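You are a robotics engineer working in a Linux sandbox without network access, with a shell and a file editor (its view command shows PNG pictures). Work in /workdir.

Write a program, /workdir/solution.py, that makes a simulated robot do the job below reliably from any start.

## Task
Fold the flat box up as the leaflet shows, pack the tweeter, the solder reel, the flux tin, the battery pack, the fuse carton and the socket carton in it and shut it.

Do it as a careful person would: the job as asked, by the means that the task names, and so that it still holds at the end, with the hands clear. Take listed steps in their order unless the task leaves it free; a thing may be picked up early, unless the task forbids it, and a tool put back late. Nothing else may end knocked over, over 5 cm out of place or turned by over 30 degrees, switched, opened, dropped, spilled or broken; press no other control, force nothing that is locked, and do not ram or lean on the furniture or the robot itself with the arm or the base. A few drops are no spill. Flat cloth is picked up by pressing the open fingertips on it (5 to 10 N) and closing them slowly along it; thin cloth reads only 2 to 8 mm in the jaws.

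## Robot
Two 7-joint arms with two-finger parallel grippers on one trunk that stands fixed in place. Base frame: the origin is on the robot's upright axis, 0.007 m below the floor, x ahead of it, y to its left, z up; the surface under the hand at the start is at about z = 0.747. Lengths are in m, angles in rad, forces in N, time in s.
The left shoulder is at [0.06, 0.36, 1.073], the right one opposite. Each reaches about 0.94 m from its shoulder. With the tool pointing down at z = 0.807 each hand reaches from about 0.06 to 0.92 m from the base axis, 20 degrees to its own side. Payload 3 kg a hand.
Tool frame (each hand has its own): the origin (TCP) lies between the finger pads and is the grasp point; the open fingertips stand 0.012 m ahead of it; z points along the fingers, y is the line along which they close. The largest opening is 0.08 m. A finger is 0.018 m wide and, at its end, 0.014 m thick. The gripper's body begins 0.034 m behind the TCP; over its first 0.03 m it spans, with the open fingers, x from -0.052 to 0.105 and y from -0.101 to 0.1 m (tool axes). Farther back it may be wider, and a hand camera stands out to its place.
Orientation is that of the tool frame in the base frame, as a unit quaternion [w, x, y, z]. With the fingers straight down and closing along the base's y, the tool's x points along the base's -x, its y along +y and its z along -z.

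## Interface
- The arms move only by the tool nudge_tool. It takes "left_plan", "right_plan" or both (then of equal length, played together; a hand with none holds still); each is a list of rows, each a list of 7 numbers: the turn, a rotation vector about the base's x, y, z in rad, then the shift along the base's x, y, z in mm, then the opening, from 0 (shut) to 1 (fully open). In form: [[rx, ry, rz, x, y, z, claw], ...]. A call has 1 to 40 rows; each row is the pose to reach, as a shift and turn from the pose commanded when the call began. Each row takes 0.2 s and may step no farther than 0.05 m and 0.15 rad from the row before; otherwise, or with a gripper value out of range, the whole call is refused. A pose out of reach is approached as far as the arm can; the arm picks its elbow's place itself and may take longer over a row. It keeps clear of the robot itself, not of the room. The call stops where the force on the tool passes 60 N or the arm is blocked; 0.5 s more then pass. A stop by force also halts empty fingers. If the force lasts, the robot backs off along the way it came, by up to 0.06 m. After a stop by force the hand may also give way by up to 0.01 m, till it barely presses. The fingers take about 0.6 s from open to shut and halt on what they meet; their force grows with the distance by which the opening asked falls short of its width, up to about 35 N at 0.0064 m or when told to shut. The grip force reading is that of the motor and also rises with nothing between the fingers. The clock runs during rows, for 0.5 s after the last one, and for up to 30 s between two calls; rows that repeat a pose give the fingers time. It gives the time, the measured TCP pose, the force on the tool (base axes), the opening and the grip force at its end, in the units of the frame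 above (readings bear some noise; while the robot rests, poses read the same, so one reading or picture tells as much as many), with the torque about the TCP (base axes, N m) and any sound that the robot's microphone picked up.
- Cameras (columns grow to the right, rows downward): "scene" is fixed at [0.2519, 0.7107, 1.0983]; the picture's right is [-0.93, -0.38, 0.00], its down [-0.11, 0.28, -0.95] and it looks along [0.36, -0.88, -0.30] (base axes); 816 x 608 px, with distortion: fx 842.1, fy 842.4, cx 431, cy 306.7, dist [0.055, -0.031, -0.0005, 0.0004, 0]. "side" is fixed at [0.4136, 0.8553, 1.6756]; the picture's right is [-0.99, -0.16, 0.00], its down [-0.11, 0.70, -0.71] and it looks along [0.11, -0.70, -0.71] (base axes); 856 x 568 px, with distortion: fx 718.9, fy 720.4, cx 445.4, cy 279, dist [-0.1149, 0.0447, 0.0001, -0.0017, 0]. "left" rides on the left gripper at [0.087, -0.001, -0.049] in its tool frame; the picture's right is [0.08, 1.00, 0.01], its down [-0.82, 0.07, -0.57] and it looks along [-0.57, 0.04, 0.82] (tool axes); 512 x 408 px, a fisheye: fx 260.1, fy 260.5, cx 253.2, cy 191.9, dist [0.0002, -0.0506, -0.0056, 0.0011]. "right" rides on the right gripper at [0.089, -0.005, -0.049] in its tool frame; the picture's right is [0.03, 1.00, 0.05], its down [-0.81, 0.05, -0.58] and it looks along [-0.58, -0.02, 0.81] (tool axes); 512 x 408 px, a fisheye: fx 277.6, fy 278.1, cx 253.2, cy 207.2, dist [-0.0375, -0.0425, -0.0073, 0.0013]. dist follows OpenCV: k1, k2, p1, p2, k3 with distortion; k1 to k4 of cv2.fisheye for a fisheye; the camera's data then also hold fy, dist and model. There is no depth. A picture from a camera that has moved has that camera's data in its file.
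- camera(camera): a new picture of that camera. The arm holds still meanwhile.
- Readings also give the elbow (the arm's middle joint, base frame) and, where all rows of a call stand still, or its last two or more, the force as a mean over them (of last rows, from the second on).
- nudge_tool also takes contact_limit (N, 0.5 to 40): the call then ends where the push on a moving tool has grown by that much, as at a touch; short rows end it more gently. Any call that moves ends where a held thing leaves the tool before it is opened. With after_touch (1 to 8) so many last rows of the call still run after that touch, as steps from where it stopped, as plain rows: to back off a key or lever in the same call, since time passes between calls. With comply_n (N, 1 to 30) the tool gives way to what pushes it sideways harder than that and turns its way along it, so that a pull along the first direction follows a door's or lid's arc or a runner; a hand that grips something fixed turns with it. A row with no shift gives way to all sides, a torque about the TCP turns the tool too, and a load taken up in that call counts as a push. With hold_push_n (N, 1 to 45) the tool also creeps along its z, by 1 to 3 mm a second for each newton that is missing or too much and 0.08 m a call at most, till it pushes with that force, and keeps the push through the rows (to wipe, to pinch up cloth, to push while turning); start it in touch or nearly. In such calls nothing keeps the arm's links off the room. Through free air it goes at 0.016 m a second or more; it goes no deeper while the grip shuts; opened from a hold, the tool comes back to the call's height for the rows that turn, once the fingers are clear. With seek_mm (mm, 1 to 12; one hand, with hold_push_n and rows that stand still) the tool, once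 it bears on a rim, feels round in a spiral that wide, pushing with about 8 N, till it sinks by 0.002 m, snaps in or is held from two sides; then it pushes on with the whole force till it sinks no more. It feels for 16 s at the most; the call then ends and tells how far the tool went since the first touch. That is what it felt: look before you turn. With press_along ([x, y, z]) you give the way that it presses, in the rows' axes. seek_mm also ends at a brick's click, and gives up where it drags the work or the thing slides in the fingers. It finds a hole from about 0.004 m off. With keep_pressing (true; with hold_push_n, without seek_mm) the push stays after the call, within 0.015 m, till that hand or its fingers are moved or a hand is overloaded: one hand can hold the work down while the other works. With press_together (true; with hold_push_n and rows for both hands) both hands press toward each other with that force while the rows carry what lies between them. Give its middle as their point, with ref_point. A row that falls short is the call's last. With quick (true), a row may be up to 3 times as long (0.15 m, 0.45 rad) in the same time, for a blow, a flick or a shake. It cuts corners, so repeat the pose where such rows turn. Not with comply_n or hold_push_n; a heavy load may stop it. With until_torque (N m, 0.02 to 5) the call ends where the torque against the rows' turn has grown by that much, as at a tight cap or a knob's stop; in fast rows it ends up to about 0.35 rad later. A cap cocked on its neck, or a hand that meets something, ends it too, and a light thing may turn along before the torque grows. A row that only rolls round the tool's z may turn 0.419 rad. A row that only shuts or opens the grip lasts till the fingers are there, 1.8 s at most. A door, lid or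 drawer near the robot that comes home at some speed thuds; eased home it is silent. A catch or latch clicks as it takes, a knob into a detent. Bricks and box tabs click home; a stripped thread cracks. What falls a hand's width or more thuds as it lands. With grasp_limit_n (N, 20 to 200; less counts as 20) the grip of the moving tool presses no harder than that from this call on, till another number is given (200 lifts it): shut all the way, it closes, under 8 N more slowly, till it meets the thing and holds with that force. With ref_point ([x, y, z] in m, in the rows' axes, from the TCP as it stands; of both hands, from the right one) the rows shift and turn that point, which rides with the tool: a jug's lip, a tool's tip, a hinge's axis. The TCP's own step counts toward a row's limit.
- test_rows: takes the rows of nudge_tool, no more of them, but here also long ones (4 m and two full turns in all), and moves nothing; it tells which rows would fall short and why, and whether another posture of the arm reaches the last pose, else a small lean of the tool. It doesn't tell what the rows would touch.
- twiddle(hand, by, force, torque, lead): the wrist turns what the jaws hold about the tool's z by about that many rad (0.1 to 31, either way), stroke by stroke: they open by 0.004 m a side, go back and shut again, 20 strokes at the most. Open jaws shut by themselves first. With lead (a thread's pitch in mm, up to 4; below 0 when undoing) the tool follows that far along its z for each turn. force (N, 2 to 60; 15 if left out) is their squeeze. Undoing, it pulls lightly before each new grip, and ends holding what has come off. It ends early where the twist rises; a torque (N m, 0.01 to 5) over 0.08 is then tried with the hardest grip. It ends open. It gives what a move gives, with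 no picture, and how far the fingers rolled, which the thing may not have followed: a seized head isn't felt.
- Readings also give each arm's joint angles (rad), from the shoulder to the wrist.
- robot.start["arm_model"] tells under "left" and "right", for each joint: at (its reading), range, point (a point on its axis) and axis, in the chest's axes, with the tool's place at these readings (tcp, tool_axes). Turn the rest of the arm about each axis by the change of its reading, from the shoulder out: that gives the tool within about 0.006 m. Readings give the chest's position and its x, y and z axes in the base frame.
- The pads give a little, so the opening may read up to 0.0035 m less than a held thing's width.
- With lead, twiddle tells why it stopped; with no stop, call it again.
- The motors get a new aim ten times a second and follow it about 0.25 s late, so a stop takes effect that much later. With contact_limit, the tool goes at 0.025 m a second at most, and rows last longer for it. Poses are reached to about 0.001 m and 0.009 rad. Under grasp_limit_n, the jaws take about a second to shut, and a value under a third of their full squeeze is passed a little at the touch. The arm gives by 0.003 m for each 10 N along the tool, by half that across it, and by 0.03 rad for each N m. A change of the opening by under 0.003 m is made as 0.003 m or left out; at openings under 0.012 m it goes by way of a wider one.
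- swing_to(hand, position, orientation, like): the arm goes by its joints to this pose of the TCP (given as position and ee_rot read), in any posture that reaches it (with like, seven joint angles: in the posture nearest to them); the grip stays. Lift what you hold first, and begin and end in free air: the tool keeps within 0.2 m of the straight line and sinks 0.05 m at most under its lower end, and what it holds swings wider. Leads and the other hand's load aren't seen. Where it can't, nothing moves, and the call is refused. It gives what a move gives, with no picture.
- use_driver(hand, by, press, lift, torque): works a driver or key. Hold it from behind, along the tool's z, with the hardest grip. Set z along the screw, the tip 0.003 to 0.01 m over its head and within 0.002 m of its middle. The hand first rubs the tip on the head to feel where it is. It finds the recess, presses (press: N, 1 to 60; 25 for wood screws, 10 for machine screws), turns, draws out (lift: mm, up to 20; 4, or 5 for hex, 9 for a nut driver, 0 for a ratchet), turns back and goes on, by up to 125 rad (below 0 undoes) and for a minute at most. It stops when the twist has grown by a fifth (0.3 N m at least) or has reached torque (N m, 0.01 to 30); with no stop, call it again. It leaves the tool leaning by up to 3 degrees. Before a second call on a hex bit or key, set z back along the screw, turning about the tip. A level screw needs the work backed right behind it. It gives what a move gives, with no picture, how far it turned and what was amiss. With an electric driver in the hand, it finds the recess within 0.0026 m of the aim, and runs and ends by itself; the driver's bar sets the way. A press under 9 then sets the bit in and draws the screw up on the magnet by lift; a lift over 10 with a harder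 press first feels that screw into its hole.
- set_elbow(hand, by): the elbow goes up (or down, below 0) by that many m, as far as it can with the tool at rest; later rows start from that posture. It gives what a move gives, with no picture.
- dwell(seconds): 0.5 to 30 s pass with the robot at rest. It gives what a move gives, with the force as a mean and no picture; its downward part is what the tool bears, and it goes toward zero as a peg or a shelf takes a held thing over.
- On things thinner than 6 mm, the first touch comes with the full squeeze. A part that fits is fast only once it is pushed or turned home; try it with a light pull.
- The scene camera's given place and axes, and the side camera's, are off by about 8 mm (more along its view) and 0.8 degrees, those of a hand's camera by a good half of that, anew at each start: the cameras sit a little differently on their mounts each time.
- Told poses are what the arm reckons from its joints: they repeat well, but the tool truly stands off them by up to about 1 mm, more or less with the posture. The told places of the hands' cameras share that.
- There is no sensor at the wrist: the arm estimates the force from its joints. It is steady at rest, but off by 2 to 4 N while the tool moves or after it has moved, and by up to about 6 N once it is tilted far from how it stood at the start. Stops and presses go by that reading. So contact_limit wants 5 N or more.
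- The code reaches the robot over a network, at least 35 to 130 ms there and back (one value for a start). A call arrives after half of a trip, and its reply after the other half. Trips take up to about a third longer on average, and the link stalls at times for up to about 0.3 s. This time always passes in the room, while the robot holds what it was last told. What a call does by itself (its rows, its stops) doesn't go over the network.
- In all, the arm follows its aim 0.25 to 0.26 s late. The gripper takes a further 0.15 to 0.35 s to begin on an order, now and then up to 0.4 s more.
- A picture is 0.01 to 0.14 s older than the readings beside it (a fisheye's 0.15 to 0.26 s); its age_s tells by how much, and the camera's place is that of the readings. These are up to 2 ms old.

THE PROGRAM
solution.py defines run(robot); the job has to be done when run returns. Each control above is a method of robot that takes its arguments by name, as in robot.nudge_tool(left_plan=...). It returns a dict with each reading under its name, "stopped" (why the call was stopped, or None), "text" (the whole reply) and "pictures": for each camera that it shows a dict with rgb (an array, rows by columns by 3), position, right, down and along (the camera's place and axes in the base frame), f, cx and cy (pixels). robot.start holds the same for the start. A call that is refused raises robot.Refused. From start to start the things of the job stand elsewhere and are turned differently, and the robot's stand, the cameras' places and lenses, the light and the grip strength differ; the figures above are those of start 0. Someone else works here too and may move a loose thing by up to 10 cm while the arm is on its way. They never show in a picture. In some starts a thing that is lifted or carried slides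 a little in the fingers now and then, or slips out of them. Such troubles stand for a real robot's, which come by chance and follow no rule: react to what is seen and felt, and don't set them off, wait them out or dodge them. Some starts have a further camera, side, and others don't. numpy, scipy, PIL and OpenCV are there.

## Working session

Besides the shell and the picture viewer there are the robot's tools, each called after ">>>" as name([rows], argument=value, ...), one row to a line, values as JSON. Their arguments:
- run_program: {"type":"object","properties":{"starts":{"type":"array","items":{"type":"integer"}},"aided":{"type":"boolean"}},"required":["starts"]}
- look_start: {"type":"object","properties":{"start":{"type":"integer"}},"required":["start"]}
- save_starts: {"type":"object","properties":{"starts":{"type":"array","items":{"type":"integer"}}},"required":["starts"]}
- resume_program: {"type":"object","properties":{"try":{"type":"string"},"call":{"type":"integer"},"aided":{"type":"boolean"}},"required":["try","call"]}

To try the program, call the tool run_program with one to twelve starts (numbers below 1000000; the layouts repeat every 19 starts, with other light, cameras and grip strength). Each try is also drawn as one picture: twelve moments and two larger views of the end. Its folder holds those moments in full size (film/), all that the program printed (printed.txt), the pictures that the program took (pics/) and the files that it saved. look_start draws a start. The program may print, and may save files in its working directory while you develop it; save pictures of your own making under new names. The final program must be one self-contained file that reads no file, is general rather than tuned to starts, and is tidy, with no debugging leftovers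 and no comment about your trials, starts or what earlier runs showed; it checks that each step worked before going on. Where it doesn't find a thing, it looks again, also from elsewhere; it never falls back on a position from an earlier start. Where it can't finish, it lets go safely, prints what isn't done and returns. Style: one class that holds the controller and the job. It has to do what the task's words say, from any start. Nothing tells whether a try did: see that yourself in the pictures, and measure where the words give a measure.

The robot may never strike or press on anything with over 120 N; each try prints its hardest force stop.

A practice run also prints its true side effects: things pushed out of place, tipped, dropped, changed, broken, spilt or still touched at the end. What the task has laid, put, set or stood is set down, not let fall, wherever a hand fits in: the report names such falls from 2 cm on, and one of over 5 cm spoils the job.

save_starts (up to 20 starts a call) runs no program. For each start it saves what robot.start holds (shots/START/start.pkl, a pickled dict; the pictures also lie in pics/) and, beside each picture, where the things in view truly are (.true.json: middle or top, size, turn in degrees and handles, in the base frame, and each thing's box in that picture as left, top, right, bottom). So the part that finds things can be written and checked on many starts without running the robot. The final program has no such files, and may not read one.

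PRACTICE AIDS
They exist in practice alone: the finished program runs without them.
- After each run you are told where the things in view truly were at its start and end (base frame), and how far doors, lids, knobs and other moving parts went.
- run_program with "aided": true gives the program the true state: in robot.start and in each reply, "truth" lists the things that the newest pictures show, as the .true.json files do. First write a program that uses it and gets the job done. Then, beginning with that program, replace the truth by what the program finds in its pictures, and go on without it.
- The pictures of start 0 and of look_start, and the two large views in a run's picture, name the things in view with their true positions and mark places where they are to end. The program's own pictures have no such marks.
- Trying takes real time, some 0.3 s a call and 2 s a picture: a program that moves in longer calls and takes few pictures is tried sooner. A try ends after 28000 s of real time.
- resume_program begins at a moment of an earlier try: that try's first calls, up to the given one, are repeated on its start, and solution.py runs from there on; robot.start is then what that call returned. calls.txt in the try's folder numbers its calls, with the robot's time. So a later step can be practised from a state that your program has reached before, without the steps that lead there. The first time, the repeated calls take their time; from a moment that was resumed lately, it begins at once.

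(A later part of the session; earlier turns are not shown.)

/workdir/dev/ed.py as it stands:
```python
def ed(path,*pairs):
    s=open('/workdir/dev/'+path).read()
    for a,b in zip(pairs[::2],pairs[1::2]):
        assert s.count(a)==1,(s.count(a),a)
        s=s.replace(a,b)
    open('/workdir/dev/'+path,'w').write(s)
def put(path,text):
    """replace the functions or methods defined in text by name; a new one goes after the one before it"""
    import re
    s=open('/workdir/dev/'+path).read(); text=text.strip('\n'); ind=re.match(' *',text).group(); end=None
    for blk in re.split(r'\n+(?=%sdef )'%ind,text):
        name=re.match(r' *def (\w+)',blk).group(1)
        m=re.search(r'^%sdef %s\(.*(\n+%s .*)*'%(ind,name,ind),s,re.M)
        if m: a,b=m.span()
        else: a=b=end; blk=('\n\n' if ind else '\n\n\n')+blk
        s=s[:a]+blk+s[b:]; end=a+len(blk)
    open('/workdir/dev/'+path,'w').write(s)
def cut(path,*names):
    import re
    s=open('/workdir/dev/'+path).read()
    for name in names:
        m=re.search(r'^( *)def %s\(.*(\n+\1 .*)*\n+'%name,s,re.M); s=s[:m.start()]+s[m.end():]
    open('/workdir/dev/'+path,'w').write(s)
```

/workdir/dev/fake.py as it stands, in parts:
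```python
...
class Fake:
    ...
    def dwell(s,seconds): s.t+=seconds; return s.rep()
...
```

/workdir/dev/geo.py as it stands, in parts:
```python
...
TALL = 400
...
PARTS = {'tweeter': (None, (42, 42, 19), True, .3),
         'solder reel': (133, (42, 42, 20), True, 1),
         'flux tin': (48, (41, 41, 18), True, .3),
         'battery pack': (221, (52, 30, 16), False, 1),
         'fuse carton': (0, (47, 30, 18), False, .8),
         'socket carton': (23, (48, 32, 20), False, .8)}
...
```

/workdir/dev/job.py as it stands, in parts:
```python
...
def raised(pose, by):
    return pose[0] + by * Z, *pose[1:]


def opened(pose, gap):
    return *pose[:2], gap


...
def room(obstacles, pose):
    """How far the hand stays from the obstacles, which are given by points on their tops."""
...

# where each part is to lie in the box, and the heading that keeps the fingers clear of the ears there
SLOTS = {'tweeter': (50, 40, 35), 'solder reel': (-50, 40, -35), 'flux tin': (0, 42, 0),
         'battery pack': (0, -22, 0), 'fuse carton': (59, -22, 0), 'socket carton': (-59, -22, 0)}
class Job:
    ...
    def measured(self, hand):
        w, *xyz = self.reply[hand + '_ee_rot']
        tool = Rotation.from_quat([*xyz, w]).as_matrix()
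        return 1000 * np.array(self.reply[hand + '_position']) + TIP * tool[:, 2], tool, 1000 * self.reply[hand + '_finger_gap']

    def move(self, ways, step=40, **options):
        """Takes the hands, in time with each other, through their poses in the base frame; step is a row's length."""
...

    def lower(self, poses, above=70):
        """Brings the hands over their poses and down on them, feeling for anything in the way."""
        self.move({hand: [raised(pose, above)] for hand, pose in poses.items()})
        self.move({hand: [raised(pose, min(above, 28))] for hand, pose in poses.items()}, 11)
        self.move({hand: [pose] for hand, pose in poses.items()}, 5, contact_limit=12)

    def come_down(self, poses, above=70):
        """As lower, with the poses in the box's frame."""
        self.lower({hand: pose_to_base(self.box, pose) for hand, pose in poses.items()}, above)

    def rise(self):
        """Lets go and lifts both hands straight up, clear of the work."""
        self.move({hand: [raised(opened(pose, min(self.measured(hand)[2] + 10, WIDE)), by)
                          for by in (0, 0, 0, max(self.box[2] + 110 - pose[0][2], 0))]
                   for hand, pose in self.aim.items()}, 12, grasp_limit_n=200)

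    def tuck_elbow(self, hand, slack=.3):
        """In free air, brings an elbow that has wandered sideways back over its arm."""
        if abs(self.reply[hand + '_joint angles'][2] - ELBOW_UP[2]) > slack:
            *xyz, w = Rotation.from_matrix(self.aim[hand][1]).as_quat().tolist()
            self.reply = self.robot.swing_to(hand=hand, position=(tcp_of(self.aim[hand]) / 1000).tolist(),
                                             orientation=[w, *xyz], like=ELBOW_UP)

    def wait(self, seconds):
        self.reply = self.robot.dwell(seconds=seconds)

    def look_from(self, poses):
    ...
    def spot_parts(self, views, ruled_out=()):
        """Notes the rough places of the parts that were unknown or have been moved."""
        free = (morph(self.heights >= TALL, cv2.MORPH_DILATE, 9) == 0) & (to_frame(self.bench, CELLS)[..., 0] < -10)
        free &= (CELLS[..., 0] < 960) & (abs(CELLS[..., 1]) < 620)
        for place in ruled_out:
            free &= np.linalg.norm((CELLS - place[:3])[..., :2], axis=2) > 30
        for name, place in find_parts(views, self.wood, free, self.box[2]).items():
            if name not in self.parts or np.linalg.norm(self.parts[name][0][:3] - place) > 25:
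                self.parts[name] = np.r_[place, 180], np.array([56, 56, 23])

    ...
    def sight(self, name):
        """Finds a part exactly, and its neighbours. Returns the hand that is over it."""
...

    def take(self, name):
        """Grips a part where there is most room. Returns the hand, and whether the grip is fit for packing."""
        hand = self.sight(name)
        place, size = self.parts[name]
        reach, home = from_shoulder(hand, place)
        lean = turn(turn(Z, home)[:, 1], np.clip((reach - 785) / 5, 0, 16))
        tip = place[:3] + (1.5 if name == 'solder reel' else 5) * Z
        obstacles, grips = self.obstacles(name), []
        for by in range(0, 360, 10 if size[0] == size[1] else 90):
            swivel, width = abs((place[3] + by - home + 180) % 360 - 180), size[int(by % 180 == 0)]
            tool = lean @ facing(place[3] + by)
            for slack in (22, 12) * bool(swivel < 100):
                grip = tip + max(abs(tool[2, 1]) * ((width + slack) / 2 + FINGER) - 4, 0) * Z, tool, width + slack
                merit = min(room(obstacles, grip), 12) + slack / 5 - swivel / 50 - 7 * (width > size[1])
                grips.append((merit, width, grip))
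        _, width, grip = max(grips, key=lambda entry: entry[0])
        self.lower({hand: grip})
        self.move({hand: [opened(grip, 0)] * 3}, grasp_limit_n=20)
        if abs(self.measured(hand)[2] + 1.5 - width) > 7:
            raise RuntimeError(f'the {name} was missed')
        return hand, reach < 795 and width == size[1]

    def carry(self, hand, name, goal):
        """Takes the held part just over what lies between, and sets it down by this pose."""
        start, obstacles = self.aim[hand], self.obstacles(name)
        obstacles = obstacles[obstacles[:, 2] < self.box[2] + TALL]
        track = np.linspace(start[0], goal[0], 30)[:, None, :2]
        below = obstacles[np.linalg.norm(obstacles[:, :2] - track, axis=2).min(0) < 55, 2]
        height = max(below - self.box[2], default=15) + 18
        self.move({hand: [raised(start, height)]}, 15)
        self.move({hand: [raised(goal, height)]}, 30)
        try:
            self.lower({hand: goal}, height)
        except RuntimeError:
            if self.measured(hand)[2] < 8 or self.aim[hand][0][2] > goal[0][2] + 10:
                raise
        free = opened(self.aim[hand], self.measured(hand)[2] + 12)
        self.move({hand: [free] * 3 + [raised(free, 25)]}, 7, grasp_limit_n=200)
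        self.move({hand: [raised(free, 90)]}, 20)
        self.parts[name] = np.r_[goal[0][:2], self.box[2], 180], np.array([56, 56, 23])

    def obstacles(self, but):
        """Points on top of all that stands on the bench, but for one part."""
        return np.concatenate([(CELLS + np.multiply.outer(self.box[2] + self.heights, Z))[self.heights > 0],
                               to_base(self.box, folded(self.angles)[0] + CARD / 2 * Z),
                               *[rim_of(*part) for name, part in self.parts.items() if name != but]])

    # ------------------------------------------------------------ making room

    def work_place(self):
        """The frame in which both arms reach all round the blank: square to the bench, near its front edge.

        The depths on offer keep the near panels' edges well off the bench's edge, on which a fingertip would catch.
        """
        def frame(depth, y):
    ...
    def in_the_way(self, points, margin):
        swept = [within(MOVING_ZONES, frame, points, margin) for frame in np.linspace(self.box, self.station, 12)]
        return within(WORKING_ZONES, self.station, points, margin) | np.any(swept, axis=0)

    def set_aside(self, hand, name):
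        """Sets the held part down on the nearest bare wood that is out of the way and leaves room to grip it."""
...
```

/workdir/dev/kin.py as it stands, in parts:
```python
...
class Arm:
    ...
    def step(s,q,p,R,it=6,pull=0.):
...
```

```bash
cd /workdir/dev; python - <<'E'
from ed import *
put('job.py','''
    def carry(self, hand, name, goal):
        """Takes the held part just over what lies between and sets it down, or back where it was if the goal is taken."""
        start, obstacles = self.aim[hand], self.obstacles(name)
        obstacles = obstacles[obstacles[:, 2] < self.box[2] + TALL]
        track = np.linspace(start[0], goal[0], 30)[:, None, :2]
        below = obstacles[np.linalg.norm(obstacles[:, :2] - track, axis=2).min(0) < 55, 2]
        level = max([*below, self.box[2] + 12]) + 23
        for pose in (goal, start):
            try:
                self.move({hand: [raised(self.aim[hand], level - self.aim[hand][0][2])]}, 15)
                self.move({hand: [raised(pose, level - pose[0][2])]}, 30)
                self.lower({hand: pose}, 28)
            except RuntimeError as stop:
                print(f'Carrying the {name}: {stop}')
            if self.measured(hand)[2] < 8 or np.linalg.norm(self.aim[hand][0] - pose[0]) < 10:
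                break
        self.parts[name] = np.r_[self.aim[hand][0][:2], self.box[2], 180], ROUGH_SIZE
        free = opened(self.aim[hand], self.measured(hand)[2] + 12)
        self.move({hand: [free] * 3 + [raised(free, 25)]}, 7, grasp_limit_n=200)
        self.move({hand: [raised(free, 90)]}, 20)

    def clear_away(self, name):
        if name in self.parts and not self.in_the_way(self.parts[name][0][:3], 34):
            return True
        hand = self.sight(name)
        if self.in_the_way(self.parts[name][0][:3], 34):
            self.take(hand, name)
            self.set_aside(hand, name)
            self.sight(name)
        return not self.in_the_way(self.parts[name][0][:3], 34)
''')
put('job.py','''
    def lower(self, poses, above=70):
        """Brings the hands down on their poses from so far above, feeling for anything in the way."""
        if above > 28:
            self.move({hand: [raised(pose, above)] for hand, pose in poses.items()})
        self.move({hand: [raised(pose, 28)] for hand, pose in poses.items()}, 11)
        self.move({hand: [pose] for hand, pose in poses.items()}, 5, contact_limit=12)

    def make_room(self):
        for name in PARTS:
            self.achieve(f'moving the {name} aside', self.clear_away, name)

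    def wait(self, seconds):
        self.reply = self.robot.dwell(seconds=seconds)

    def achieve(self, task, step, *arguments):
        """Repeats a step till it reports that it has worked."""
        for _ in range(5):
            try:
                if step(*arguments):
                    return
            except RuntimeError as setback:
                print(f'Setback in {task}: {setback}')
                self.rise()
        raise RuntimeError(f'{task} failed')
''')
ed('job.py','''    def take(self, name):
        """Grips a part where there is most room. Returns the hand, and whether the grip is fit for packing."""
        hand = self.sight(name)
''','''    def take(self, hand, name):
        """Grips a part where there is most room. Returns whether that grip is fit for packing."""
''',"return hand, reach < 795","return reach < 795","np.r_[place, 180], np.array([56, 56, 23])","np.r_[place, 180], ROUGH_SIZE","\n# where each part is","\nROUGH_SIZE = np.array([56, 56, 23])  # holds any part, however it is turned\n# where each part is")
E
```

```text
(no output)
```

>>> run_program(starts=[18], aided=true)

```text
start 18: the program crashed; ended at 524 s after 275 calls; force stops 0; side effects: spares lid is still touched; spares flap is still touched; picture: runs/053_start18/film.png
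truly, at the start (base frame, m): flat box middle [0.567, 0.058, 0.739], turned 137.0 degrees; tweeter middle [0.49, 0.313, 0.748], turned 67.0 degrees; flat box inside top [0.566, 0.057, 0.74], turned 137.0 degrees; solder reel middle [0.658, -0.327, 0.747], turned -33.0 degrees; flux tin middle [0.739, -0.335, 0.746], turned -22.0 degrees; battery pack middle [0.755, 0.306, 0.745], turned -126.0 degrees; fuse carton middle [0.659, 0.33, 0.746], turned 45.0 degrees; socket carton middle [0.495, -0.378, 0.748], turned 42.0 degrees; flat box left lid wing middle [0.507, -0.167, 0.739], turned to 0.0 degrees (shut 90.0, open 0.0); flat box left back ear middle [0.583, -0.099, 0.739], turned to 0.0 degrees (shut 90.0, open 0.0); flat box right front ear middle [0.552, 0.217, 0.739], turned to -0.0 degrees (shut 90.0, open 0.0); blue jack plug middle [0.565, 0.419, 0.744], turned 172.0 degrees; flat box inner wall middle [0.673, 0.172, 0.739], turned to -0.0 degrees (shut 90.0, open 0.0); flat box lid middle [0.429, -0.091, 0.739], turned to -0.0 degrees (shut 90.0, open 0.0); flat box wall top middle [0.656, 0.153, 0.739], turned to -0.0 degrees (shut 90.0, open 0.0); flat box left side middle [0.654, -0.023, 0.739], turned to 0.0 degrees (shut 90.0, open 0.0)
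truly, at the end (base frame, m): flat box middle [0.506, 0.081, 0.743], turned -177.0 degrees; tweeter middle [0.497, 0.348, 0.748], turned 76.0 degrees; flat box inside top [0.506, 0.079, 0.745], turned -177.0 degrees; solder reel middle [0.658, -0.327, 0.747], turned -33.0 degrees; flux tin middle [0.739, -0.335, 0.746], turned -22.0 degrees; battery pack middle [0.755, 0.306, 0.745], turned -126.0 degrees; fuse carton middle [0.659, 0.33, 0.746], turned 45.0 degrees; socket carton middle [0.495, -0.378, 0.748], turned 42.0 degrees; flat box back wall middle [0.51, -0.023, 0.739], turned to 2.8 degrees (shut 90.0, open 0.0); flat box lid flap middle [0.519, -0.216, 0.749], turned to 0.9 degrees (shut 90.0, open 0.0); flat box lid middle [0.515, -0.122, 0.743], turned to 3.6 degrees (shut 90.0, open 0.0); flat box left back ear middle [0.583, 0.007, 0.764], turned to 93.1 degrees (shut 90.0, open 0.0); flat box left lid wing middle [0.616, -0.119, 0.758], turned to 57.0 degrees (shut 90.0, open 0.0); flat box right back ear middle [0.436, -0.001, 0.764], turned to 91.5 degrees (shut 90.0, open 0.0); flat box right lid wing middle [0.415, -0.128, 0.758], turned to 59.8 degrees (shut 90.0, open 0.0); flat box left side middle [0.605, 0.084, 0.766], turned to 83.5 degrees (shut 90.0, open 0.0)
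truly, parts that move: flat box left lid wing turns from 90 (shut) to 0 (open) degrees: 0 at the start, -1.8 to 114.1 on the way, 57 at the end; flat box left back ear turns from 90 (shut) to 0 (open) degrees: 0 at the start, -19.9 to 161.1 on the way, 93.1 at the end; flat box right front ear turns from 90 (shut) to 0 (open) degrees: -0 at the start, -21.9 to 135.5 on the way, 80.1 at the end; flat box inner wall turns from 90 (shut) to 0 (open) degrees: -0 at the start, -0 to 122.3 on the way, 70.4 at the end; flat box lid turns from 90 (shut) to 0 (open) degrees: -0 at the start, -0.1 to 16 on the way, 3.6 at the end; flat box wall top turns from 90 (shut) to 0 (open) degrees: -0 at the start, -0 to 60.6 on the way, 33.2 at the end; flat box left side turns from 90 (shut) to 0 (open) degrees: 0 at the start, 0 to 144.8 on the way, 83.5 at the end; flat box right side turns from 90 (shut) to 0 (open) degrees: 0 at the start, 0 to 145.7 on the way, 83.9 at the end
 737.3 185. ]
42 54s room b[1. 2. 2.] y-0 
54 82s slide b[1. 1. 2.] y-0 
75 125s side+ b[1. 3. 2.] y0 s+=50/55
96 170s side- b[2. 2. 2.] y-0 s-=51/55
108 193s sides b[0. 2. 2.] y-0 be-=-6/0 fe+=-8/0 s-=83/88 s+=84/88 fe-=-6/0 be+=-8/0
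124 222s fe+ b[1. 2. 2.] y-0 fe+=78/82
140 252s fe- b[0. 3. 2.] y-0 fe-=76/82
  ! 157 fold_front ['stopped in row 1 (left hand): the held thing left the tool; the commanded pose is now the ']
172 311s front b[2. 3. 2.] y-0 fe+=82/90 in=70/99 to=33/80 s-=88/89 s+=88/89 fr=52/90 fe-=82/90
188 340s be+ b[4. 2. 2.] y0 s+=84/89 fr=46/90 be+=92/94
204 368s be- b[2. 3. 2.] y-0 be-=93/94 s-=84/89 s+=91/89 fr=43/90
227 426s back b[1. 2. 2.] y-1 li=6/5 s-=91/89
246 462s wing+ b[0. 3. 2.] y0 s-=84/89 s+=84/89 fe-=80/90 w+=60/57
265 500s wing- b[2. 3. 2.] y0 w-=61/57 ba=3/3
  ! 275 raise_edge ['the right forearm leant on something, up to 35 N', 'stopped in row 29 (right hand): the arm was blocked (hand on something outside); the comma']
Traceback (most recent call last):
  File "solution.py", line 6, in run
    f(); j.inspect(); j.report(n)
    ~^^
  File "/workdir/dev/job.py", line 611, in <lambda>
    ('flap', lambda: self.fold_flap(164))]
                     ~~~~~~~~~~~~~~^^^^^
  File "/workdir/dev/job.py", line 587, in fold_flap
    self.raise_edge(self.aft, push, 279.6, 39.4)
    ~~~~~~~~~~~~~~~^^^^^^^^^^^^^^^^^^^^^^^^^^^^^
  File "/workdir/dev/job.py", line 462, in raise_edge
    self.work({hand: [pose(edge - bite + abs(twist) / 10, 2, NARROW, sway=sway, twist=twist)
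    ~~~~~~~~~^^^^^^^^^^^^^^^^^^^^^^^^^^^^^^^^^^^^^^^^^^^^^^^^^^^^^^^^^^^^^^^^^^^^^^^^^^^^^^^
  File "/workdir/dev/job.py", line 179, in work
    self.move({hand: [pose_to_base(self.box, pose) for pose in way] for hand, way in ways.items()}, step, **options)
    ~~~~~~~~~^^^^^^^^^^^^^^^^^^^^^^^^^^^^^^^^^^^^^^^^^^^^^^^^^^^^^^^^^^^^^^^^^^^^^^^^^^^^^^^^^^^^^^^^^^^^^^^^^^^^^^^
  File "/workdir/dev/job.py", line 175, in move
    raise RuntimeError(self.reply['stopped'] or 'out of reach')
RuntimeError: stopped in row 29 (right hand): the arm was blocked (hand on something outside); the commanded pose is now the measured one
```

```bash
cd /workdir; ls; ls dev; wc -l dev/*.py
```

```text
dev
pics
runs
shots
solution.py
start0
__pycache__
a.png
b.png
cam.py
cfg.py
drift.py
ed.py
fake.py
geo.py
job.py
kin.py
lib.py
m_scene.png
meet.pkl
mont.py
p.sh
steps.py
summ.py
tv.py
wrap.py
   33 dev/cam.py
   15 dev/cfg.py
   17 dev/drift.py
   23 dev/ed.py
   57 dev/fake.py
  394 dev/geo.py
  611 dev/job.py
   49 dev/kin.py
  102 dev/lib.py
   13 dev/mont.py
  250 dev/steps.py
   11 dev/summ.py
   30 dev/tv.py
   48 dev/wrap.py
 1653 total
```

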